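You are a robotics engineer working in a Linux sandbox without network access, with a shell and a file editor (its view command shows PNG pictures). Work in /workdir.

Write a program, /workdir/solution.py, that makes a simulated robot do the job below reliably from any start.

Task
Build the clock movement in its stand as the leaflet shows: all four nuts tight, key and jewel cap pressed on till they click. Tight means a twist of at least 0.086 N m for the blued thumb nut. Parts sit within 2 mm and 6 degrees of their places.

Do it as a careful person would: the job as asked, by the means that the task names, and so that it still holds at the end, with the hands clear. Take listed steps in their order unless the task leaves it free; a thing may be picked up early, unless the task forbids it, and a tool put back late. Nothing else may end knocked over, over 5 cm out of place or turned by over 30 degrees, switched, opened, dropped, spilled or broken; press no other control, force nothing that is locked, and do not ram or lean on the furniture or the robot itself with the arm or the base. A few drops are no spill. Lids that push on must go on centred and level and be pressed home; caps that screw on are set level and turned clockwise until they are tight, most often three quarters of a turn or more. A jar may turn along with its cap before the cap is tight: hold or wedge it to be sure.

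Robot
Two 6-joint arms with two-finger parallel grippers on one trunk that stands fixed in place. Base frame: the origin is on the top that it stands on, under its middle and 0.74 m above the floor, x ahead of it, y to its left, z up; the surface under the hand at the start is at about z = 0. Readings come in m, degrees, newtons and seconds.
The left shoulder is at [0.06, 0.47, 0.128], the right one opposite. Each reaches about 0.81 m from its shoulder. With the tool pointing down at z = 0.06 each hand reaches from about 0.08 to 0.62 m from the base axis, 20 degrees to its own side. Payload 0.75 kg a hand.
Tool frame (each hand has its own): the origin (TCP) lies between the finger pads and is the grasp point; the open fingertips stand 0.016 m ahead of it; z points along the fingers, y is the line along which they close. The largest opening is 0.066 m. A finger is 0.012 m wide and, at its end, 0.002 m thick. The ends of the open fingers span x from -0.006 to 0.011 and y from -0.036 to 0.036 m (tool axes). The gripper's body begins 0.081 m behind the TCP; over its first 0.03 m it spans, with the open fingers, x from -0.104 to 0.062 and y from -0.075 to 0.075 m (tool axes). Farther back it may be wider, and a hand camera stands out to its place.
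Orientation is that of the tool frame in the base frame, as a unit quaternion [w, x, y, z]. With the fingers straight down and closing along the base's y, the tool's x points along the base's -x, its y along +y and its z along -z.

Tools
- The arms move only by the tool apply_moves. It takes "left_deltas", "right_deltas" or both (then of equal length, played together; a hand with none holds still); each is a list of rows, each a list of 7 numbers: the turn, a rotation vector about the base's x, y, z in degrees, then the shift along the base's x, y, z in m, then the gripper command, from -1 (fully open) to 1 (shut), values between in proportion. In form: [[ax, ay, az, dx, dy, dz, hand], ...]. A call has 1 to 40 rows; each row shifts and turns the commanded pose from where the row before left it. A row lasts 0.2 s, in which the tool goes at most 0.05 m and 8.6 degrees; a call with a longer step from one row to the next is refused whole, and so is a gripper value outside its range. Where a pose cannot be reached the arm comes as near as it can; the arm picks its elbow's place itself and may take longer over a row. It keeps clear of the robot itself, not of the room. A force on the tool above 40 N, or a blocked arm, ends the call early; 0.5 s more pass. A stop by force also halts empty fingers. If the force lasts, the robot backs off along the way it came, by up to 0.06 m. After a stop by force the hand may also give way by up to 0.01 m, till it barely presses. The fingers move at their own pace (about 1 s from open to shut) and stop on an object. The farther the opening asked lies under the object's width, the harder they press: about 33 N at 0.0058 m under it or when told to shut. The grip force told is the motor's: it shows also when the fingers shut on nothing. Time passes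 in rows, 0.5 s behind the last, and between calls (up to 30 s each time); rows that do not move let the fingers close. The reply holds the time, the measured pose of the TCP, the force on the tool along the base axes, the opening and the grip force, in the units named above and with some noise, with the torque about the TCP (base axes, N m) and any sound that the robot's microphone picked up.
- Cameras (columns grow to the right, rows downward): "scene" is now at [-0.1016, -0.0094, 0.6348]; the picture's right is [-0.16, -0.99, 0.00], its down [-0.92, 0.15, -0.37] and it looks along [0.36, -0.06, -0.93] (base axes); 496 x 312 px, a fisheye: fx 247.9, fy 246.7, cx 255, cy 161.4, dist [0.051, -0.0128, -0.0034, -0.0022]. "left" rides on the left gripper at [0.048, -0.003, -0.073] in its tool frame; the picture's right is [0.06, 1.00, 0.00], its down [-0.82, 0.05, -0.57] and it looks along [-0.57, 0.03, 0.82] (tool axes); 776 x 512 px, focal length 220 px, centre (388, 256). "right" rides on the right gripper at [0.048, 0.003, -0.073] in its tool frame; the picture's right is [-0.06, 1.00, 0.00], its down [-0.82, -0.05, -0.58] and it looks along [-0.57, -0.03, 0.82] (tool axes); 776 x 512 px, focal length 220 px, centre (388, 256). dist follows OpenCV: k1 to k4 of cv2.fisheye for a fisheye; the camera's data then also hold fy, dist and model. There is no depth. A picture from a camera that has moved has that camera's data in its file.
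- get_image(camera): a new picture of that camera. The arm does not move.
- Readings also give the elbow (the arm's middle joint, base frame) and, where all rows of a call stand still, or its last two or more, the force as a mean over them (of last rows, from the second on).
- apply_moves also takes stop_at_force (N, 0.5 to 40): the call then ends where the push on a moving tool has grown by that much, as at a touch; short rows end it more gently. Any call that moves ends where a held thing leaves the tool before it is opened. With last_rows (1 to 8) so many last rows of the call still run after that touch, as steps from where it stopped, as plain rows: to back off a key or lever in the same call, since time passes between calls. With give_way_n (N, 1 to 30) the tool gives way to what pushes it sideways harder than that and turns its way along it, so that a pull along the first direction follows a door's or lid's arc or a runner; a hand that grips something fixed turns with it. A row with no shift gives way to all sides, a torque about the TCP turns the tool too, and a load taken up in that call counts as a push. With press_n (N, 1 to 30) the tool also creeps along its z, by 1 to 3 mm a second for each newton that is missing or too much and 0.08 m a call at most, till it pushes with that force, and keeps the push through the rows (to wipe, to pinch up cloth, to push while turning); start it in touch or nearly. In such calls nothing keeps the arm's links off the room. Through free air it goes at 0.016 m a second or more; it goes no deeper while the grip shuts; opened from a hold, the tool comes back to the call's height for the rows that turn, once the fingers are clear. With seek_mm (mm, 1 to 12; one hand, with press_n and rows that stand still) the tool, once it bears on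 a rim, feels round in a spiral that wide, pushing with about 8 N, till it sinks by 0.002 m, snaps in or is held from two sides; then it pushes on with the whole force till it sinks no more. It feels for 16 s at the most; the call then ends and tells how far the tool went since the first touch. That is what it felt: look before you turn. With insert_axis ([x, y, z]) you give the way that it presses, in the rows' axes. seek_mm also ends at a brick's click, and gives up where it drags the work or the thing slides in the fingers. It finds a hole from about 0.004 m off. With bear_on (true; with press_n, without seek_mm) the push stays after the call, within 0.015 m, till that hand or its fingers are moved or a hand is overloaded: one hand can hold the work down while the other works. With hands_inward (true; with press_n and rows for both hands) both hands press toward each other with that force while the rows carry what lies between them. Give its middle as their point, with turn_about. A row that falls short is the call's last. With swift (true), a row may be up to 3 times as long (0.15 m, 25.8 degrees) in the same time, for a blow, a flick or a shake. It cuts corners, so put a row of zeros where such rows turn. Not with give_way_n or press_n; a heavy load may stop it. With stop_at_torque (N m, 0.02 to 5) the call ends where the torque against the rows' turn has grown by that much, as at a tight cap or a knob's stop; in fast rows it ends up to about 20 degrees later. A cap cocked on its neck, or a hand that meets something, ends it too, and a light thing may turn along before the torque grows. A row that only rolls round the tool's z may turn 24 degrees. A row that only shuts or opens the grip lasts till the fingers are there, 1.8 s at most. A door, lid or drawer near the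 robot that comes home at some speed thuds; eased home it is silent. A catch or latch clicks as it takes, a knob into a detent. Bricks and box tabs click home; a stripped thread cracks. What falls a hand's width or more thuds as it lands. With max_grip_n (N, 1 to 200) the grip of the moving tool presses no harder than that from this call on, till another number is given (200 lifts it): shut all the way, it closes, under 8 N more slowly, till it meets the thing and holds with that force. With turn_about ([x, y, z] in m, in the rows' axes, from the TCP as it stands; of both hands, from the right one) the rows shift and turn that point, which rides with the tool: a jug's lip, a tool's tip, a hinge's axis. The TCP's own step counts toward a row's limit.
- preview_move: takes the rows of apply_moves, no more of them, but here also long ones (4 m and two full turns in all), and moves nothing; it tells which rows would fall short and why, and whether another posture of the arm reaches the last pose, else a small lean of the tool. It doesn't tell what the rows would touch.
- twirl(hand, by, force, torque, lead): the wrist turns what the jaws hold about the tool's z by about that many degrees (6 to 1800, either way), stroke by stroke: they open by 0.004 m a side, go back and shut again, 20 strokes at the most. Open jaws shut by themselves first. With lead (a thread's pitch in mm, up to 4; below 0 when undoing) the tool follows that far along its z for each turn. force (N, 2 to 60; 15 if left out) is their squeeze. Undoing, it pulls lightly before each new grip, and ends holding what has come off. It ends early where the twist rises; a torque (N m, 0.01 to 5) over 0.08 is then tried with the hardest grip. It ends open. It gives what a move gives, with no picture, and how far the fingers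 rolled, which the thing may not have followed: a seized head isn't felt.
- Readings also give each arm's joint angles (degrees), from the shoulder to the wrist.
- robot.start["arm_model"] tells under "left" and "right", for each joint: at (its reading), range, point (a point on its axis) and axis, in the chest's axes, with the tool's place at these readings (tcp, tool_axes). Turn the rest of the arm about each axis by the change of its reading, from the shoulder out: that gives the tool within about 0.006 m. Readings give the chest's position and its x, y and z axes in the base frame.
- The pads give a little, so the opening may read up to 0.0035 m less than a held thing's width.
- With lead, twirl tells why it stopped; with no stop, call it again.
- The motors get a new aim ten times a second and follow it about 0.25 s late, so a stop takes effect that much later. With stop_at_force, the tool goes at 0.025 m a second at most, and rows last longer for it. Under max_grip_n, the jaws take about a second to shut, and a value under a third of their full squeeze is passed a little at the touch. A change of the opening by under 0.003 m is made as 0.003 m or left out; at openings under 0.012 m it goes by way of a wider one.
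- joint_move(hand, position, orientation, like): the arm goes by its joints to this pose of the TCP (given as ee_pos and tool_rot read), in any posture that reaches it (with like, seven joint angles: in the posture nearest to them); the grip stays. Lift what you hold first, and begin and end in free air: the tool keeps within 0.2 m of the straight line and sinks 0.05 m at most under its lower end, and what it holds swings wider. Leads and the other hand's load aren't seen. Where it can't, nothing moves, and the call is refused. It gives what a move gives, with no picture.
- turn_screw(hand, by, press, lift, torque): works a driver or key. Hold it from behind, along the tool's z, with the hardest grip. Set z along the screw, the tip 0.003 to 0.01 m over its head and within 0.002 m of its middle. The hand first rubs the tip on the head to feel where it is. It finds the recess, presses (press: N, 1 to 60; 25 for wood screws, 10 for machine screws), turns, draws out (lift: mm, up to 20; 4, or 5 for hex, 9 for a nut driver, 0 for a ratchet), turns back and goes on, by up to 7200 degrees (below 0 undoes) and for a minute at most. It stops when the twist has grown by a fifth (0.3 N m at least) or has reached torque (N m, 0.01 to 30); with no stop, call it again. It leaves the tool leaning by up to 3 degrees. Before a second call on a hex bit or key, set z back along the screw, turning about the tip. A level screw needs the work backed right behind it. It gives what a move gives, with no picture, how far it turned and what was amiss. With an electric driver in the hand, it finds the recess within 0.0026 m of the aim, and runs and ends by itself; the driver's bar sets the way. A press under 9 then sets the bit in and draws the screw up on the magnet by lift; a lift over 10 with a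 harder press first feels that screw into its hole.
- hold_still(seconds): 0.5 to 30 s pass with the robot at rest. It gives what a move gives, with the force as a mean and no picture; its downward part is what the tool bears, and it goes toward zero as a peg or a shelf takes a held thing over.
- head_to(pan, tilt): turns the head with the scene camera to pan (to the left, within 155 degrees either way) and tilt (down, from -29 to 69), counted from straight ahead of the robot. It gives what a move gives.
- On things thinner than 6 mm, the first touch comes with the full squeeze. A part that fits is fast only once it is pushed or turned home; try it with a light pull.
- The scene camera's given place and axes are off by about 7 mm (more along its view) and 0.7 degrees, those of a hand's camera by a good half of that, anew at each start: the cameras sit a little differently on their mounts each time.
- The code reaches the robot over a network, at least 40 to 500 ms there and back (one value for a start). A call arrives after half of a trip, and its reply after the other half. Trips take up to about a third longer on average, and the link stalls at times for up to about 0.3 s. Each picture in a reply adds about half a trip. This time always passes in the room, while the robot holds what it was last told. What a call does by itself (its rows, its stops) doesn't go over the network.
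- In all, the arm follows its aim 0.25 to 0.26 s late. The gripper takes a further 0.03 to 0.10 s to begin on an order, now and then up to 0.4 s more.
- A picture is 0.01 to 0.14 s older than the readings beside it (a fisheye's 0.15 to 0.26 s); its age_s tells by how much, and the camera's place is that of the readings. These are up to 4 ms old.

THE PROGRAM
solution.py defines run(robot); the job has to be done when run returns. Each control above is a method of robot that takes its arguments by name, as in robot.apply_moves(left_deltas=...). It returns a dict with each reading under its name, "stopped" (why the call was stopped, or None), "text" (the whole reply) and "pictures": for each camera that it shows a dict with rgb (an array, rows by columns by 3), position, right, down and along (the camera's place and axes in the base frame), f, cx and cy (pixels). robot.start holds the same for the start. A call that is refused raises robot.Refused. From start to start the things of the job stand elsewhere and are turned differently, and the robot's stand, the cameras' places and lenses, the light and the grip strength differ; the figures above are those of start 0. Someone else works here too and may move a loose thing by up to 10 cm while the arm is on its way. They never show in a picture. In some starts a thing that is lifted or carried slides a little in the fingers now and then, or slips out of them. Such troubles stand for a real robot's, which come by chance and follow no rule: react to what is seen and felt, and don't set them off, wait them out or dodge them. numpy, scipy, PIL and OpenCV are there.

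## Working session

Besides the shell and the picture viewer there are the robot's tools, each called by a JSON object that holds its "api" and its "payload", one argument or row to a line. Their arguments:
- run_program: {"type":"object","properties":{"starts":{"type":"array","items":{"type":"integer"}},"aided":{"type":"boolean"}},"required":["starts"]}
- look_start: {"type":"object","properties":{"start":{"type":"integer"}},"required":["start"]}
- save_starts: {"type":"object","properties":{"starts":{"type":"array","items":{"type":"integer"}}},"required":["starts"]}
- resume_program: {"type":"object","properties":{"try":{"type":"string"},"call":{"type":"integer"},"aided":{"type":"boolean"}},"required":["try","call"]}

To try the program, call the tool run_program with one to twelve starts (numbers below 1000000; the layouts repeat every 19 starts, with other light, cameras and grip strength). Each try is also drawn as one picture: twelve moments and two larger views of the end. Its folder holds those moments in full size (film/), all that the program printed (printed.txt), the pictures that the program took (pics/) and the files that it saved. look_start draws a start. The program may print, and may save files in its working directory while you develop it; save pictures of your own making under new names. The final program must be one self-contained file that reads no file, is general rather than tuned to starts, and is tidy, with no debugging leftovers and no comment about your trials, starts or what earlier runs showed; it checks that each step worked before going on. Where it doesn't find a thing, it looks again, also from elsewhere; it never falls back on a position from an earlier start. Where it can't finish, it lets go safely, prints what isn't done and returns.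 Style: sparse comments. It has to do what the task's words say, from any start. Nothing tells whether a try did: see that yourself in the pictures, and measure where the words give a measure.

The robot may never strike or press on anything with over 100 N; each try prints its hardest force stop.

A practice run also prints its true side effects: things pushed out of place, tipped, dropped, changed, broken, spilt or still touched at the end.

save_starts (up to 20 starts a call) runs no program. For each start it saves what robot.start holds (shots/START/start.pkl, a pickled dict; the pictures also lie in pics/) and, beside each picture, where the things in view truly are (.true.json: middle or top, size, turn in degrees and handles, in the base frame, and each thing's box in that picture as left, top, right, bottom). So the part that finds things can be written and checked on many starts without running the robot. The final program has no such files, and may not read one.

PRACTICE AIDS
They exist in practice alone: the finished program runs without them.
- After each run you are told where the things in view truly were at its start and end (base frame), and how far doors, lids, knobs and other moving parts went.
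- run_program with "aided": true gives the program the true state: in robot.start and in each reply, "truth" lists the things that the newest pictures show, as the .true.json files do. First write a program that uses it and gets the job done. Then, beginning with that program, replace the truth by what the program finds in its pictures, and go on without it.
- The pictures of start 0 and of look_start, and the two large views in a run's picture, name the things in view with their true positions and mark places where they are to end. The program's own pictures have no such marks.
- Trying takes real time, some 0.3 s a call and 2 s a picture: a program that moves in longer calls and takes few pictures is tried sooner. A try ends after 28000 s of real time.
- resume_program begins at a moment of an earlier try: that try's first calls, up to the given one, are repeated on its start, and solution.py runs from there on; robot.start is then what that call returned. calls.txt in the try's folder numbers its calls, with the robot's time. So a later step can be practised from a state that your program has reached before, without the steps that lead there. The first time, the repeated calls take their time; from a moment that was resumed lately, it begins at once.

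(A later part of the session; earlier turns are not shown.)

```bash
cd /workdir; ls; wc -l src/*.py; grep -n "1\.8" src/k_job.py src/j_hand.py
```

```text
dev
pics
runs
shots
show.py
solution.py
src
start0
v
   104 src/a_geom.py
   297 src/b_vision.py
   198 src/c_arm.py
   167 src/d_shapes.py
   129 src/e_calib.py
   201 src/f_plan.py
   195 src/g_map.py
   214 src/g_recog.py
   199 src/h_bench.py
    88 src/i_scout.py
   466 src/j_hand.py
   375 src/k_job.py
  2633 total
src/k_job.py:269:            elif abs(askew) > 3 or height > 1.8 and not kind.crown:
src/k_job.py:296:        loose, stuck = kind in LOOSE, height > 1.8 and kind not in LOOSE
```

```bash
cd /workdir; cat src/k_job.py
```

```text
SQUAT, AWKWARD = 21, 6.0


class Job(Hands):
    """The assembly, step by step, with a check after each."""

    def __init__(self, robot):
        super().__init__(robot)
        self.todo = [(kind, seat) for kind in ORDER for seat in kind.seats]
        self.surveys, self.misses, self.failed, self.flaws = 0, 0, [], []
        self.arm, self.part = self.arms[0], None

    def build(self):
        self.find_all(self.calibrate())
        while self.todo:
            kind, seat = self.todo[0]
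            if kind is BALANCE:
                with contextlib.suppress(Mishap):
                    if abs(self.square_anchor()) > 6:
                        self.flaws.append("the pallet anchor is askew")
            self.install(kind, seat)
            self.done.append(self.todo.pop(0))
            self.works, self.built = np.vstack([self.works, kind.cloud + seat[:3]]), assembly(self.done)

    def find_all(self, views=(), bar=FAIR):
        self.survey([kind for kind, _ in self.todo], self.surveys, views, bar)
        self.surveys += 1

    def install(self, kind, seat):
        self.failed, self.sounds, self.doubts = [], "", 0
        placed, lost, upset = False, None, False
        for _ in range(22):
            try:
                if upset:
                    placed, lost = self.recover(kind, seat, placed)
                    upset = False
                if not placed:
                    self.ensure_known(kind, lost)
                    lost = None
                    placed = self.bring(kind, seat)
                if placed and self.secure(kind, seat):
                    return
            except Mishap as mishap:
                print(f"Trying again: {mishap}.")
                upset = not isinstance(mishap, Surprise)
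        raise Unfinished(f"the {kind.name} could not be fitted")

    def ensure_known(self, kind, lost):
        """Looks for a lost part where it was last, and for a missing one all over the bench."""
        if lost is not None:
            self.search([kind], lost)
        for bar in (FAIR, FAIR - 0.05, FAIR - 0.1):
            if any(part.kind is kind for part in self.parts):
                return
            self.find_all(bar=bar)
            for part in self.parts:
                part.dropped = part.kind is kind and lost is not None
        if not any(part.kind is kind for part in self.parts):
            raise Unfinished(f"the {kind.name} was not found")

    def bring(self, kind, seat):
        """Puts a part on its pin and returns True, or only moves it to where it is better to get at."""
        part, plan, direct = self.choose(kind, seat)
        if plan is None or self.misses > 3:
            self.misses = 0
            self.drag(part)
            return False
        note(kind.name, 'at', part.middle.round(), 'tilt', round(part.tilt), plan.arm.name, round(heading(plan.grasp.tool[:3, 1]) - 90) % 360, plan.grasp.pitch, 'cost', round(plan.cost, 1), 'direct' if direct else ('RELAY', plan.goal[:3, 3].round(), round(angle_between(plan.goal[:3, 2], UP))))
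        self.part, self.arm = part, plan.arm
        self.failed.append((plan.arm, plan.grasp.pitch))
        self.misses += 1
        hold = self.pick(part, plan)
        self.misses = 0
        if not self.still_fits(hold):
            anew = direct and self.seatings(kind, seat, [(plan.arm, hold.grasp, (0, 0))], Room(self.heights()))
            if not anew:
                self.put_aside(hold, seat)
                return False
            hold.plan = anew[0]
        if direct:
            self.put_on(hold, seat)
            return True
        self.set_down(hold, plan.goal)
        self.failed.pop()
        return False

    def still_fits(self, hold):
        """Whether the plan's end can be reached with the part as it has come to sit in the fingers."""
        low, high = (hold.tool_for(shifted(hold.plan.goal, UP * rise)) for rise in (2, 60))
        if any(joints_for(hold.arm.side, tool, 594) is None for tool in (low, high)):
            return False
        return hold.swivel < 5 or Room(self.heights()).headroom(low) > 3

    def options(self, part, room, pitches=PITCHES):
        cloud = part.cloud()
        foot = cloud[cloud[:, 2].argmin()]
        sunk = UP * np.clip(self.layout.level(foot + lattice(4, 4)).min() - foot[2] + 1.5 * (part.tilt > 30), 0, 5)
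        source = Site(shifted(part.squared(), sunk), room, 60, cloud + sunk, part.kind is ANCHOR and part.tilt < 10)
        grips = part.kind.grips + UNDERSIDE_GRIPS.get(part.kind, []) * (pitches is UNDERHAND)
        options = [(arm, grasp, (take[0] + 3 * self.failed.count((arm, grasp.pitch)), *take[1:]))
                   for arm, grasp, take in takes(self.arms, part.kind, source, grips, pitches)]
        return sorted(options, key=lambda option: option[1].cost + option[2][0])

    def seat_site(self, kind, seat, room):
        return Site(shifted(self.seat_pose(seat), UP * 2 * bool(kind.crown)), room, 70)

    def direct(self, part, seat, room):
        """The best plan straight to the seat; a squat part is only brought there with the hand near upright."""
        pitches = [pitch for pitch in PITCHES if -40 < pitch < 50 or part.kind.height > SQUAT]
        return self.seatings(part.kind, seat, self.options(part, room, pitches), room)

    def seatings(self, kind, seat, options, room):
        found = plans(options, self.seat_site(kind, seat, room), kind.spins)
        if kind in LOOSE and all(plan.cost > AWKWARD for plan in found):
            # The pin holds it upright at any turn, which is put right afterwards.
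            for plan in plans(options[:60], Site(shifted(self.seat_pose(seat), UP * LOOSE[kind]), room, 60), range(0, 360, 15)):
                plan.cost, plan.short = plan.cost + 4, LOOSE[kind]
                found.append(plan)
        return sorted((plan for plan in found if plan.sees_plate(seat[3] - seat[2] + 22 - plan.short)), key=lambda plan: plan.cost)[:1]

    def choose(self, kind, seat):
        """The part and plan for this seat; the plan may lead to a stop on the way."""
        parts = sorted((part for part in self.parts if part.kind is kind), key=lambda part: part.tilt)
        for ground in (self.ground, self.layout.bare()):
            rooms = {part: Room(self.heights(part, ground)) for part in parts}
            ways = [(plan.cost, part, plan, True) for part in parts for plan in self.direct(part, seat, rooms[part])]
            for part, room in rooms.items():
                if all(cost > AWKWARD for cost, *_ in ways):
                    options = self.options(part, room) + self.options(part, room, UNDERHAND)
                    ways += [(cost + 2, part, plan, False) for cost, plan in self.relays(part, seat, options, room)]
                    ways = ways or [(99, part, plan, False) for plan in self.rightings(part, options, room)]
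            if ways:
                return min(ways, key=lambda way: way[0])[1:]
        return parts[0], None, False

    def drag(self, part):
        """Draws a part that cannot be gripped toward the open mat with the shut fingertips."""
        cloud, room = part.cloud(), Room(self.heights(part, self.layout.bare()))
        crown = cloud[np.argmax(cloud[:, 2] - np.hypot(*(cloud - part.middle)[:, :2].T))]
        tools = [pose(axes, crown - axes @ TIP) for axes in itertools.starmap(hand_axes, itertools.product(range(0, 360, 30), PITCHES))]
        costs = [(strain(arm, tool, 50), room.crowding(tool, 0, 0), 4 * tool[2, 2], arm, tool) for arm in self.arms for tool in tools]
        costs, spots = [cost for cost in costs if None not in cost[:2]], self.free_spots(part, part.middle)
        if not costs or not spots:
            raise Unfinished(f"the {part.kind.name} cannot be got at")
        *_, arm, tool = min(costs, key=lambda cost: sum(cost[:3]))
        note('drag', part.kind.name, crown.round(), round(part.tilt), '->', spots[0], arm.name, tool[:3, 2].round(1))
        self.part, self.arm = part, arm
        self.park(self.other(arm))
        arm.grip = 1.0
        self.travel(arm, shifted(tool, UP * 50))
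        descent = Descent(arm)
        for height in (15, 3, -3):
            descent.reach(shifted(tool, UP * height), 1.2, 1.5)
        arm.line(shifted(arm.tool, 35 * unit((spots[0] - crown) * [1, 1, 0])), speed=4)
        arm.lift(55)
        arm.set_opening(66)
        self.parts.remove(part)
        self.search([part.kind], part.middle)

    def free_spots(self, part, near):
        """Places on the bare mat with room for a part and the fingers, the handiest first."""
        room = cv2.distanceTransform(np.uint8(self.heights(part) < 1), cv2.DIST_L2, 5)
        spots = lattice(330, 20) + [self.plate[0, 3] - 40, self.plate[1, 3] / 2, 0]
        spots = spots[spots[:, 0] > 90]
        space = room[cells(spots)] - part.kind.radius
        cost = np.linalg.norm((spots - near)[:, :2], axis=1) + 8 * np.maximum(55 - space, 0)
        chosen = []
        for spot in spots[np.argsort(cost)][space[np.argsort(cost)] > 3]:
            if all(norm(spot - other) > 50 for other in chosen):
                chosen.append(spot)
        return chosen[:8]

    def stops(self, kind, options, spot, room):
        """The best plan for each attitude in which a part can be left lying on a spot."""
        for way in [np.eye(3)] + resting_ways(kind)[:int(kind.height > SQUAT)]:
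            tilt = angle_between(way[:, 2], UP)
            for yaw in range(0, 360, 30) if kind.period or tilt > 5 else [0]:
                where = laid(kind, rot_z(yaw) @ way, spot, 0)
                for plan in plans(options, Site(where, room, 60), kind.spins if kind.period or tilt < 5 else (0, 180))[:1]:
                    plan.cost += tilt / 20 + 6 * (kind is ANCHOR and tilt < 5)
                    yield plan

    def relays(self, part, seat, options, room):
        """Plans that leave the part on a spot from which it can go to its seat, with the cost of both legs."""
        found = []
        for spot in self.free_spots(part, np.array([self.plate[0, 3] - 60, 0, 0])) if options else []:
            for first in sorted(self.stops(part.kind, options, spot, room), key=lambda plan: plan.cost)[:12]:
                for second in self.direct(Part(part.kind, first.goal), seat, room):
                    risky = part.kind is KEY and first.goal[2, 2] < 0.5 and not self.direct(tipped(KEY, first.goal, spot), seat, room)
                    found.append((first.cost + second.cost + 6 * risky, first))
            if len(found) > 5:
                break
        return found

    def rightings(self, part, options, room):
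        spots = self.free_spots(part, np.array([self.plate[0, 3] - 60, part.middle[1] / 2, 0]))[:4]
        return next(filter(None, (righting_plans(options, part.kind, room, spot) for spot in spots)), [])[:1]

    def examine(self, kind, seat):
        """Like inspect, from other sides too if need be."""
        state = self.inspect(self.arm, kind, seat)
        for swivel in (0, 50, -50):
            if state is None:
                state = self.inspect(self.face_plate(self.seat_pose(seat)[:3, 3], swivel), kind, seat)
        return state

    def face_plate(self, point, swivel):
        above = self.headroom()
        for arm in sorted(self.arms, key=lambda arm: arm.side * point[1]):
            tool = self.viewpoint(arm, point, 150, swivel, above)
            if tool is not None:
                self.park(self.other(arm))
                self.travel(arm, tool)
                self.arm = arm
                break
        return self.arm

    def reseat(self, busy):
        """Draws the plate back by a stud, other than the busy one, if it has been lifted onto the stand's stops."""
        def way_home(seat):
            return (apply(self.plate, (*seat[:2], 0)) - apply(plate, (*seat[:2], -8))) * [1, 1, 0]

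        for attempt in range(7):
            plate = self.riding(self.look(self.face_plate(self.plate[:3, 3], 0)))
            if plate is None:
                return
            seats = [seat for seat in NUT.seats if seat != busy]
            seat = max(seats, key=lambda seat: norm(way_home(seat)) + 0.3 * self.seat_pose(seat, plate)[2, 3])
            arm, axes = self.go_over(seat, UP * 21, range(0, 360, 10))
            plate = self.riding(self.look(arm))
            if plate is None:
                return
            here, way = apply(self.seat_pose(seat, plate), UP * 21), way_home(seat)
            arm.set_opening(30)
            descent = Descent(arm)
            descent.reach(pose(axes, here + UP * 16), 1.5, 3)
            descent.reach(pose(axes, here))
            arm.set_opening(0)
            arm.centre(here + way + unit(way) * 0.5 * (attempt + 1), 0.8, 2)
            note('   reseat', seat[:2], way.round(1), (arm.tool[:3, 3] - here).round(1), arm.force, arm.width)
            arm.set_opening(30)
            arm.lift(45)
            arm.set_opening(66)
        raise Unfinished("the plate does not sit in its stand")

    def secure(self, kind, seat):
        """Checks the part on its pin and does what it still needs; True once it is home."""
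        tight = False
        if kind is KEY:
            self.approach(seat, UP * 40, kind.headings)
        for _ in range(7):
            state = self.examine(kind, seat)
            if state is None:
                raise Mishap(f"the {kind.name} is not on its pin")
            height, askew = state
            if kind is NUT:
                if tight and height < 2.2:
                    return True
                tight = self.tighten(seat, height)
                if self.riding(self.look(self.arm)) is not None:
                    self.reseat(seat)
            elif kind is ANCHOR and height < 1.5 and abs(askew) < 25:
                self.square_anchor()
                return True
            elif kind.crown and self.clicked and height < 2:
                if abs(askew) > 6:
                    self.flaws.append(f"the {kind.name} is askew")
                return True
            elif abs(askew) > 3 or height > 1.8 and not kind.crown:
                self.adjust(kind, seat, height, askew)
            elif kind.crown:
                self.press(kind, seat, height)
            else:
                return True
        if height > 3:
            raise Unfinished(f"the {kind.name} does not go home")
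        self.flaws.append(f"a {kind.name} may not be home")
        return True

    def adjust(self, kind, seat, height, askew):
        """Takes hold of a part on its pin again, turns it true and works it down."""
        part, room = Part(kind, self.seat_pose(seat) @ pose(rot_z(askew), UP * height)), Room(self.heights())
        angles, pivot = np.linspace(0, -askew, int(abs(askew) / 12) + 2), part.pose[:3, 3]

        def turned(tool, angle):
            return pose(rot_z(angle), pivot - rot_z(angle) @ pivot) @ tool

        found = [plan for plan in plans(self.options(part, room), self.seat_site(kind, seat, room), [0])
                 if all(strain(plan.arm, turned(part.pose @ plan.grasp.tool, angle), 20) is not None for angle in angles)]
        if not found:
            raise Unfinished(f"the {kind.name} cannot be set right")
        plan = found[0]
        plan.source, self.arm = part.squared(), plan.arm
        hold = self.take_hold(part, plan, seat)
        arm, descent, start = plan.arm, Descent(plan.arm), plan.arm.tool
        loose, stuck = kind in LOOSE, height > 1.8 and kind not in LOOSE
        aloft = shifted(start, UP * max(LOOSE[kind] + 3 - height, 0)) if loose else start
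        if loose:
            arm.centre(aloft[:3, 3], 1.0, 1.0)
        for angle in (5, -5, -askew) if stuck else (*angles[1:], -askew):
            for _ in range(2):
                miss = gap(turned(aloft, angle), arm.tool)
                descent.step(miss, -0.8 * miss[5] if loose else 0.6 * height * (stuck and arm.force[2] < 15), 0.8)
        note('   adjust', round(height, 1), round(askew, 1), plan.grasp.pitch, gap(arm.tool, turned(start, -askew)).round(1))
        if loose:
            descent.reach(shifted(turned(start, -askew), UP * (3.5 - height)), 1.5, 1.5)
        self.let_go(hold)

    def recover(self, kind, seat, placed):
        """Frees the hand and takes stock: whether the part is on its pin, and else where it was lost."""
        arm, hold, part = self.arm, self.hold, self.part
        if hold and hold.firm and not placed:
            arm.lift(40)
            self.put_aside(hold, seat)
            lost = None
        else:
            self.hold = None
            arm.set_opening(min(arm.width + 14, 66))
            arm.lift(55)
            arm.set_opening(66)
            lost = part.middle
            if part in self.parts:
                self.parts.remove(part)
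        if lost is None or inside_stand(self.plate, lost, 40):
            self.reseat(seat)
            self.calibration.commit(3)
            if self.learn_from(self.look(self.face_plate(self.plate[:3, 3], 0))) is None:
                self.calibration.commit(40)
                self.find_plate(self.arm, [self.plate])
                self.calibration.commit()
            if lost is not None and self.examine(kind, seat):
                return True, None
        return False, lost

    def put_aside(self, hold, seat=None):
        """Sets a held part down, if possible where it can be taken well for this seat."""
        room, options = Room(self.heights()), [(hold.arm, hold.grasp, (0, 0))]
        ways = self.relays(hold.part, seat, options, room) if seat else []
        for spot in self.free_spots(hold.part, hold.arm.tool[:3, 3]):
            if not ways:
                found = list(self.stops(hold.kind, options, spot, room)) or righting_plans(options, hold.kind, room, spot)
                ways = [(plan.cost, plan) for plan in found]
        if not ways:
            raise Unfinished("there is no free place")
        hold.plan = min(ways, key=lambda way: way[0])[1]
        self.set_down(hold, hold.plan.goal)

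    def withdraw(self):
        """Leaves nothing in the fingers and takes the hands away."""
        if self.hold and self.hold.firm:
            with contextlib.suppress(Mishap, Unfinished):
                self.put_aside(self.hold)
        for arm in self.arms:
            arm.set_opening(min(arm.width + 14, 66))
            self.park(arm)


def tipped(kind, where, spot):
    """A lying part that has rocked over onto its top end."""
    return Part(kind, laid(kind, swing(where[:3, 2], where[:3, 2] - 0.27 * UP) @ where[:3, :3], spot, 0))


def inside_stand(plate, point, margin):
    return (np.abs(apply(inverse(plate), point)[:2]) < np.array([88, 50]) + margin).all()


def run(robot):
    job = Job(robot)
    try:
        job.build()
        print(f"The movement is built, but {' and '.join(job.flaws)}." if job.flaws else "The movement is built.")
    except Exception as problem:
        print(f"Stopped: {problem}. Not done: {', '.join(kind.name for kind, _ in job.todo)}.")
        note(__import__('traceback').format_exc())
    job.withdraw()
```

```bash
cd /workdir; ls runs/047* | head -20; f=$(ls -d runs/047*/*204* 2>/dev/null | head -1); echo $f; grep -n -i "key" $f/printed.txt | head -60
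```

```text
runs/047_start133:
calls.txt
film
film.png
log.pkl
moves.pkl
notes.txt
pics
printed.txt
solution.py
state.pkl

runs/047_start149:
calls.txt
film
film.png
log.pkl
moves.pkl
notes.txt
pics
grep: /printed.txt: No such file or directory
```

```bash
cd /workdir; cat src/f_plan.py; sed -n 1,170p src/j_hand.py
```

```text
TIP = np.array([2.9, 0.0, 15.3])
PITCHES = (-62, -55, -45, -35, -22, -10, 0, 10, 20, 32, 42, 55)
UNDERHAND = [sign * pitch for pitch in range(70, 181, 10) for sign in (1, -1)]
USUAL, FALLEN = 0, 1
PLAYS = ((14, 0), (8, 0.8))
MAP_ORIGIN, MAP_SIZE = np.array([-150, -700]), np.array([950, 1400])


def cells(points):
    at = np.clip(points[..., :2] - MAP_ORIGIN + 0.5, 0, MAP_SIZE - 1).astype(int)
    return at[..., 0], at[..., 1]


def stamp(heights, points):
    np.maximum.at(heights, cells(points), points[:, 2])
    return heights


def widened(heights, margin):
    return cv2.dilate(heights, cv2.getStructuringElement(cv2.MORPH_ELLIPSE, (2 * margin + 1,) * 2))


def box_points(low, high, step):
    axes = [np.linspace(a, b, int((b - a) / step) + 2) for a, b in zip(low, high)]
    points = np.array(list(itertools.product(*axes)))
    return points[((points == low) | (points == high)).any(1)]


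@functools.lru_cache(None)
def finger_points(width):
    slices = [box_points((-1.6 - 0.3 * back, 0.1 * back, 15.3 - back),
                         (7.6 + 0.22 * back, min(1.7 + 0.44 * back, 28), 15.3 - back), 3 + back / 6)
              for back in (0, 2, 4, 7, 10, 14, 18, 24, 30, 38, 46, 56, 70)]
    one = np.unique(np.vstack(slices), axis=0) + [0, width / 2, 0]
    return np.vstack([one, one * [1, -1, 1]])


BODY = np.vstack([box_points(*corners, 14) for corners in (
    ((-28, -75, -100), (28, 75, -81)), ((36, -14, -100), (62, 14, -73)), ((-104, -25, -150), (-40, 25, -85)),
    ((-35, -35, -220), (35, 35, -150)))])
KNUCKLES = box_points((-28, -75, -90), (28, 75, -90), 30)
STAND = np.vstack([PLATE.cloud(), box_points((-88, -50, 0), (88, 50, 0), 0.7)])


class Part:
    """One loose part."""

    def __init__(self, kind, where, stage=USUAL):
        self.kind, self.pose, self.stage, self.merit = kind, where, stage, 0.5
        self.dropped = self.turned = False

    @property
    def middle(self):
        return apply(self.pose, self.kind.middle)

    @property
    def tilt(self):
        return angle_between(self.pose[:3, 2], UP)

    def cloud(self):
        return apply(self.pose, self.kind.cloud)

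    def squared(self):
        """Its pose, with a round part spun so that its y lies level and a pillar counted as right way up."""
        if self.kind is PILLAR and self.tilt > 90:
            return Part(self.kind, self.pose @ pose(rot_y(180), 2 * self.kind.middle)).squared()
        if self.kind.period:
            return self.pose
        return pose(rot_z(heading(self.pose[:3, 2]) * (self.tilt > 3)) @ rot_y(self.tilt * (self.tilt > 3)), self.pose[:3, 3])


class Room:
    """Height maps that tell how freely the hand can come down to a pose."""

    def __init__(self, heights):
        self.maps = [widened(heights, margin) for margin in (1, 3, 6, 10)]

    def crowding(self, tool, width, play):
        """0 where there is plenty of room, more where it is tight, None where the hand would touch, open or shut."""
        fingers, shut = apply(tool, finger_points(round(width + play))), finger_points(round(width))
        free, free_shut = self.margins(fingers), self.margins(apply(tool, shut[shut[:, 2] < 3]))
        above = self.headroom(tool)
        if not free or not free_shut or above < 4:
            return None
        return (0, 4, 1.2, 0.3, 0)[free] + 3 * (free_shut == 1) + 2 * max(0, 1 - above / 15)

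    def headroom(self, tool):
        body = apply(tool, BODY)
        return (body[:, 2] - self.maps[3][cells(body)]).min()

    def margins(self, points):
        at = cells(points)
        return sum((points[:, 2] - heights[at]).min() > 0.8 for heights in self.maps)


def clearance(tool, width, heights):
    fingers = apply(tool, finger_points(round(width)))
    return (fingers[:, 2] - heights[cells(fingers)]).min()


class Grasp:
    """A way to hold a kind of part: the tool's pose in the part's frame."""

    def __init__(self, grip, yaw, pitch):
        self.point, self.width, self.cost = np.array(grip[0], float), grip[1], grip[2] + abs(pitch - 10) / 20 + 2 * (pitch > 40)
        axes = hand_axes(yaw, pitch)
        self.tool, self.pitch = pose(axes, self.point - axes @ TIP), pitch


def strain(arm, tool, rise=0.0):
    """How awkward a pose and the way up from it are for the arm; None if out of reach."""
    cost = 0.0
    for where in (tool, shifted(tool, UP * rise)):
        q = joints_for(arm.side, where, 590)
        if q is None or q[4] < 15:
            return None
        span = norm(where[:3, 3] - 200 * where[:3, 2] - shoulder(arm.side))
        cost = max(cost, max(0, span - 540) / 40 + max(0, 35 - q[4]) / 10 + (q[3] / 70) ** 2 + (q[5] / 170) ** 4)
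    elbow_room = np.hypot(*(apply(tool, KNUCKLES) - shoulder(arm.side))[:, :2].T).min()
    return cost + max(0, 136 - elbow_room) / 2 if elbow_room > 105 else None


def standoffs(arm, tool):
    """For a hand that leans back so far that its fingers hide the plate, the poses nearby from which it shows."""
    turned = rot_z(heading(tool[:3, 2]))
    tools = [shifted(tool, turned @ (x, y, 15)) for x, y in ((-85, 0), (-115, 55), (-115, -55), (-90, 75), (-90, -75))]
    return [tool for tool in tools if joints_for(arm.side, tool, 592) is not None]


class Site:
    """A part at a pose among other things, and the cost of holding it there."""

    def __init__(self, where, room, rise, cloud=np.zeros((0, 3)), topples=False):
        self.pose, self.room, self.rise, self.topples = where, room, rise, topples
        self.own = stamp(np.full(MAP_SIZE, -99, np.float32), cloud)

    def cost(self, arm, grasp, spin=0):
        tool = self.pose @ pose(rot_z(spin)) @ grasp.tool
        effort = strain(arm, tool, self.rise) if tool[2, 2] < -0.42 else None
        if effort is not None:
            for play, extra in PLAYS:
                crowding = self.room.crowding(tool, grasp.width, play)
                if crowding is not None and clearance(tool, grasp.width + play, self.own) > 0:
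                    grazing = np.clip(3 - clearance(tool, grasp.width + 4, self.own), 0, 3)
                    if self.topples:
                        grazing = 3 * grazing + np.clip(6 - clearance(tool, grasp.width + play, self.own), 0, 3)
                    yield effort + crowding + extra + grazing, play, spin

    def best(self, arm, grasp, spins=(0,)):
        """The least cost with its play of the fingers and its spin of the part."""
        return min((option for spin in spins for option in self.cost(arm, grasp, spin)), default=(np.inf, 0, 0))


class Plan:
    def __init__(self, arm, grasp, take, put, where):
        self.arm, self.grasp, self.cost = arm, grasp, grasp.cost + take[0] + put[0]
        self.opening, self.release = grasp.width + take[1], grasp.width + put[1]
        self.goal, self.spin = where, put[2]
        self.blind, self.short = grasp.pitch < -30, 0.0

    def sees_plate(self, rise):
        return not self.blind or standoffs(self.arm, shifted(self.goal @ pose(rot_z(self.spin)) @ self.grasp.tool, UP * rise))


def takes(arms, kind, source, grips, pitches):
    """The grasps that suit a site; of a round part, only the best heading for each grip and pitch."""
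    for arm, grip, pitch in itertools.product(arms, grips, pitches):
        grasps = [Grasp(grip, yaw, pitch) for yaw in kind.headings]
        options = sorted(((source.best(arm, grasp), grasp) for grasp in grasps), key=lambda option: option[0])
        for take, grasp in options if kind.period else options[:1]:
            if take[0] < np.inf:
                yield arm, grasp, take


def plans(options, goal, spins):
    """The ways to bring a part to a site with one of these takes, cheapest first."""
    found = [Plan(arm, grasp, take, goal.best(arm, grasp, spins), goal.pose) for arm, grasp, take in options]
    return sorted((plan for plan in found if plan.cost < np.inf), key=lambda plan: plan.cost)


def laid(kind, axes, spot, level):
    """The pose in which a part so turned has its middle over the spot and rests on the level."""
    points = kind.cloud @ axes.T
    middle = (points.min(0) + points.max(0)) / 2
    return pose(axes, (spot[0] - middle[0], spot[1] - middle[1], level - points[:, 2].min()))


def righting_plans(options, kind, room, spot):
    """The ways to let a part go over a spot as nearly upright as the hand can lean, best first."""
    found = []
    for (arm, grasp, take), yaw, lean in itertools.product(options, (-45, 0, 45), range(-60, 71, 10)):
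        axes = hand_axes(heading(spot - shoulder(arm.side)) + yaw, lean) @ grasp.tool[:3, :3].T
        for drop in (0, 8, 16, 24):
            where = laid(kind, axes, spot, drop)
            effort = strain(arm, where @ grasp.tool, 50)
            crowding = effort is not None and room.crowding(where @ grasp.tool, grasp.width, 14)
            if crowding is not None and effort is not None:
                cost = effort + crowding + drop / 8 + angle_between(axes[:, 2], UP) / 3
                found.append(Plan(arm, grasp, (take[0] - grasp.cost, *take[1:]), (cost, 14, 0), where))
                break
    return sorted(found, key=lambda plan: plan.cost)
NUT_PITCH = 0.7
PINCH = TIP - [0, 0, 2.5]
PALLETS = np.array([-12.0, 0.0, 29.8])
PECKS = [(0, 0), (0, 0), (0.9, 0), (-0.9, 0), (0, 0.9), (0, -0.9), (1.6, 0), (-1.6, 0)]


def note(*words):
    print(*words)


class Hold:
    """A part in the fingers and its pose in the tool's frame."""

    def __init__(self, plan, part, view):
        self.plan, self.arm, self.part, self.kind, self.first_view = plan, plan.arm, part, part.kind, view
        held = inverse(self.arm.tool) @ part.pose
        # Shutting fingers square the part and bring it to their middle.
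        axes = swing(held[:3, :3] @ plan.grasp.tool[:3, 1], (0, 1, 0)) @ held[:3, :3]
        self.pose = self.settled = pose(axes, apply(held, plan.grasp.point) * [1, 0, 1] - axes @ plan.grasp.point)
        self.score = 1.0

    @property
    def where(self):
        return self.arm.tool @ self.pose

    @property
    def firm(self):
        return self.arm.width > self.plan.grasp.width - 4.5

    @property
    def swivel(self):
        return angle_between(self.pose[:3, 2], self.plan.grasp.tool[2, :3])

    @property
    def grasp(self):
        """The grasp as it has turned out."""
        actual = copy.copy(self.plan.grasp)
        actual.tool = inverse(self.pose)
        return actual

    def check(self):
        if not self.firm:
            self.part.pose = self.where
            raise Mishap(f"the {self.kind.name} is not in the fingers")

    def slides(self):
        """The likeliest slides for each shift across the line of sight, along which the camera tells little."""
        across, down = np.cross((0, 1, 0), unit(PINCH - self.arm.lens[:3, 3])), self.arm.tool[2, :3] * [-1, 0, -1]
        way = across + 2.5 * down * (down @ across)
        return np.array([way * shift / (way @ across) + (0, y, 0) for shift in np.arange(-12, 13) * 0.4 for y in (-0.6, 0, 0.6)])

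    def follow(self, view):
        """Measures the part's pose in the fingers anew; it may have swivelled, spun or slid."""
        self.check()
        near, shape, slides = view.altered(self.arm.lens, view.blocked), self.kind.shape, self.slides()

        def refined(where, turns, shifts):
            carry = lever(PINCH - where[:3, 3])
            return fit(shape, [near], where, carry.T @ spread(turns, shifts) @ carry, reaches=(3, 2.5, 2, 1.5, 1.5))

        turned = [pose(rot_y(lean), PINCH - rot_y(lean) @ PINCH) @ self.settled for lean in range(-42, 43, 3)]
        scores = np.array([scan(shape, [near], where, slides) for where in turned])
        in_place = scores[:, np.linalg.norm(slides, axis=1) < 0.9].max(1)
        # The anchor is seen end on, so its lean shows only faintly.
        tries, wary = [(0, refined(self.settled, (0.7, 1, 1.5), 0.35))], 0.06 * (self.kind is ANCHOR)
        tries += [(0.045 + wary, refined(turned[k], (1, 5, 4), 0.35)) for k in np.argsort(-in_place)[:3]]
        for k in {*np.argsort(-scores.max(1))[:4], 14}:
            slide = slides[scores[k].argmax()]
            tries.append((0.06 + wary + 0.01 * norm(slide), refined(shifted(turned[k], slide), (2, 3, 3), 0.5)))
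        usual = tries[0][1].seen + 1e-3
        doubt, found = max(tries, key=lambda pair: (pair[1].score - 0.3) * min(pair[1].seen / usual, 1.1) - pair[0])
        if self.kind in (ANCHOR, KEY):
            spun = [refined(found.pose @ pose(rot_z(spin)), (1, 2, 4), 0.35) for spin in range(-84, 85, 7)]
            best = max(spun, key=lambda other: (other.score - 0.35) * other.seen)
            if (best.score - 0.4) * best.seen > max((found.score - 0.35) * found.seen, 0):
                doubt, found = 1, best
        if found.score < 0.29:
            doubt, found = tries[0]
        note('   follow', round(doubt, 3), round(found.score, 2), gap(found.pose, self.pose)[:3].round(1), (apply(found.pose @ inverse(self.pose), PINCH) - PINCH).round(1), np.round([f.score for _, f in tries], 2))
        self.pose, self.score = found.pose, found.score
        if doubt:
            self.settled = found.pose

    def tool_for(self, where):
        """The tool's pose that puts the part there; a round part may be spun."""
        planned = where @ pose(rot_z(self.plan.spin))
        if self.kind.period:
            return planned @ inverse(self.pose)
        axes = (planned @ self.plan.grasp.tool @ self.pose)[:3, :3]
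        return pose(swing(axes[:, 2], where[:3, 2]) @ axes, where[:3, 3]) @ inverse(self.pose)


class Descent:
    """Lowers a hand in small steps and tells from the motors' effort when it bears on something."""

    def __init__(self, arm):
        self.arm, self.free = arm, []

    @property
    def load(self):
        return self.arm.force[2] - np.median(self.free[-4:]) if self.free else 0.0

    def step(self, miss, down, gain=0.55, clear=False):
        step, before = np.r_[miss[:5] * gain, -down], self.arm.read[2, 3]
        n = int(max(abs(down) / 2, norm(step[3:]) / 8, norm(step[:3]) / 4)) + 1
        self.arm.rows([step / n] * n + [STILL])
        if clear and before - self.arm.read[2, 3] > 0.7:
            self.free.append(self.arm.force[2])

    def reach(self, target, aside=0.8, above=0.6, tries=12):
        """Comes down on a pose from a little above it."""
        for attempt in range(tries):
            miss, play = gap(target, self.arm.tool), max(1, attempt / 6)
            height, centred = -miss[5], norm(miss[3:5]) < aside * play and norm(miss[:3]) < 1.2 * play
            if centred and height < above or self.load > 8:
                break
            down = 0 if height < above or height < 4 and norm(miss[3:5]) > 2 else min(0.6 * height + 0.4, 6)
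            self.step(miss, down, clear=height > 3)
        return gap(target, self.arm.tool)

    def ease(self):
        if self.load > 3:
            self.step(STILL, -min(self.load, 10))


class Hands(Scout):
    """Taking parts, putting them on their pins, tightening and pressing."""

    hold, arm, catches, doubts = None, None, 0, 0

    def seat_pose(self, seat, plate=None):
        return (self.plate if plate is None else plate) @ pose(None, seat[:3])

    def sight(self, part, views, reach):
        """Finds a loose part again near where it was."""
        shape, offsets = part.kind.shape, lattice(reach, 0.8)
        start = shifted(part.pose, offsets[scan(shape, views, part.pose, offsets).argmax()])
        prior = spread((0.3, 0.3, 4), (10, 10, 1)) if part.tilt < 3 else spread(3, (10, 10, 2))
        found = fit(shape, views, start, prior)
        note('   sight', round(found.score, 2), gap(found.pose, part.pose).round(1))
        bar = max(min(0.42, part.merit - 0.08) - 0.1 * (part.tilt > 30) - 0.06 * self.doubts, 0.2)
        if min(found.score, fit(shape, views[-1:], found.pose, prior, reaches=(1.5,)).score + 0.1) < bar:
            self.doubts += 1
            raise Mishap(f"the {part.kind.name} is not where it was")
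        part.pose = found.pose
        flipped = overturned(part, views) if len(views) > 1 and not part.turned else None
        if flipped is not None:
            part.pose, part.turned = flipped, True
            raise Surprise(f"the {part.kind.name} lies the other way up")

    def take_hold(self, part, plan, seat=None):
        """Closes the fingers on a loose part, or on one that is on this seat's pin."""
        arm, grasp = plan.arm, plan.grasp
        part.pose = part.squared()
        clear = max(part.cloud()[:, 2].max(), PLATE_TOP + seat[3] if seat else 0) - apply(part.pose, grasp.point)[2]
        self.park(self.other(arm))
        arm.grip, views = -1.0, []
        if not self.travel(arm, shifted(part.pose @ grasp.tool, UP * (clear + 40))):
            raise Mishap(f"the {part.kind.name} was not reached")
        for reach in (14, 2):
            views.append(self.look(arm))
            if seat:
                part.pose = self.locate_plate(views[-1]) @ inverse(self.plate) @ plan.source
            else:
                self.sight(part, views, reach)
            if reach > 2:
                arm.line(shifted(part.pose @ grasp.tool, UP * (clear + 10)), speed=8)
        target = part.pose @ grasp.tool
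        arm.set_opening(plan.opening)
        descent = Descent(arm)
```

```bash
cd /workdir; ls -d runs/047*; f=runs/047_start204; ls $f; grep -n -i "key" $f/notes.txt | head -60
```

```text
runs/047_start133
runs/047_start149
runs/047_start155
runs/047_start161
runs/047_start164
runs/047_start204
calls.txt
film
film.png
log.pkl
moves.pkl
notes.txt
pics
printed.txt
solution.py
state.pkl
1:[400s 63p 133m] identify 43 17 [('winding key', array([154., 359.,   6.]), 90, np.float64(0.45)), ('escape wheel', array([397., 250.,  28.]), 0, np.float64(0.44)), ('pallet anchor', array([263., 341.,  11.]), 73, np.float64(0.38))] -> [('escape wheel', array([397., 250.,  27.]), 0, np.float64(0.5)), ('pallet anchor', array([263., 342.,  10.]), 74, np.float64(0.43))]
3:[457s 71p 149m] identify 25 0 [('winding key', array([154., 359.,   6.]), 90, np.float64(0.36))] -> []
529:[2427s 247p 1794m] identify 25 0 [('winding key', array([154., 359.,   5.]), 90, np.float64(0.45))] -> []
531:[2474s 255p 1810m] identify 23 0 [('winding key', array([154., 359.,   5.]), 90, np.float64(0.31))] -> []
532:[2584s 292p 1886m] identify 22 0 [('winding key', array([154., 359.,   6.]), 90, np.float64(0.49))] -> [('winding key', array([154., 359.,   6.]), 91, np.float64(0.36))]
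533:[2588s 292p 1886m] winding key at [154. 359.   6.] tilt 91 left 270 55 cost 8.9 direct
538:[2602s 295p 1899m] PRINT Trying again: the winding key is not in the fingers.
542:[2791s 354p 2023m] identify 24 0 [('winding key', array([155., 359.,   6.]), 90, np.float64(0.46))] -> []
544:[2845s 362p 2040m] identify 22 0 [('winding key', array([155., 359.,   6.]), 90, np.float64(0.36))] -> []
545:[2963s 398p 2114m] identify 26 0 [('winding key', array([154., 359.,   5.]), 90, np.float64(0.44))] -> [('winding key', array([154., 359.,   6.]), 90, np.float64(0.34))]
546:[2967s 398p 2114m] winding key at [154. 359.   6.] tilt 90 left 270 55 cost 13.1 direct
550:[2978s 400p 2126m] PRINT Trying again: the winding key is not in the fingers.
551:[3021s 408p 2145m] identify 18 0 [('winding key', array([160., 362.,   6.]), 90, np.float64(0.37))] -> [('winding key', array([160., 362.,   6.]), 90, np.float64(0.31))]
552:[3022s 408p 2145m] winding key at [160. 362.   6.] tilt 90 left 270 55 cost 19.7 direct
557:[3038s 411p 2159m] PRINT Trying again: the winding key is not in the fingers.
558:[3087s 419p 2178m] identify 18 0 [('winding key', array([161., 363.,   6.]), 90, np.float64(0.4))] -> [('winding key', array([161., 364.,   6.]), 90, np.float64(0.35))]
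559:[3088s 419p 2178m] winding key at [161. 364.   6.] tilt 90 left 270 55 cost 17.9 direct
563:[3101s 421p 2191m] PRINT Trying again: the winding key is not in the fingers.
568:[3264s 476p 2305m] drag winding key [158. 362.  10.] 91 -> [153.19 299.8    0.  ] left [-0.1  0.2 -1. ]
573:[3445s 535p 2441m] identify 26 0 [('winding key', array([158., 356.,   6.]), 90, np.float64(0.47))] -> []
575:[3486s 543p 2457m] identify 21 0 [('winding key', array([158., 356.,   6.]), 90, np.float64(0.36))] -> []
576:[3585s 579p 2531m] identify 25 0 [('winding key', array([157., 356.,   5.]), 90, np.float64(0.45))] -> [('winding key', array([158., 356.,   6.]), 90, np.float64(0.35))]
577:[3588s 579p 2531m] winding key at [158. 356.   6.] tilt 90 left 270 70 cost 14.7 ('RELAY', array([164.,  16.,   5.]), 90)
587:[3635s 589p 2576m] winding key at [156.   3.   5.] tilt 91 right 90 -62 cost 7.9 direct
```

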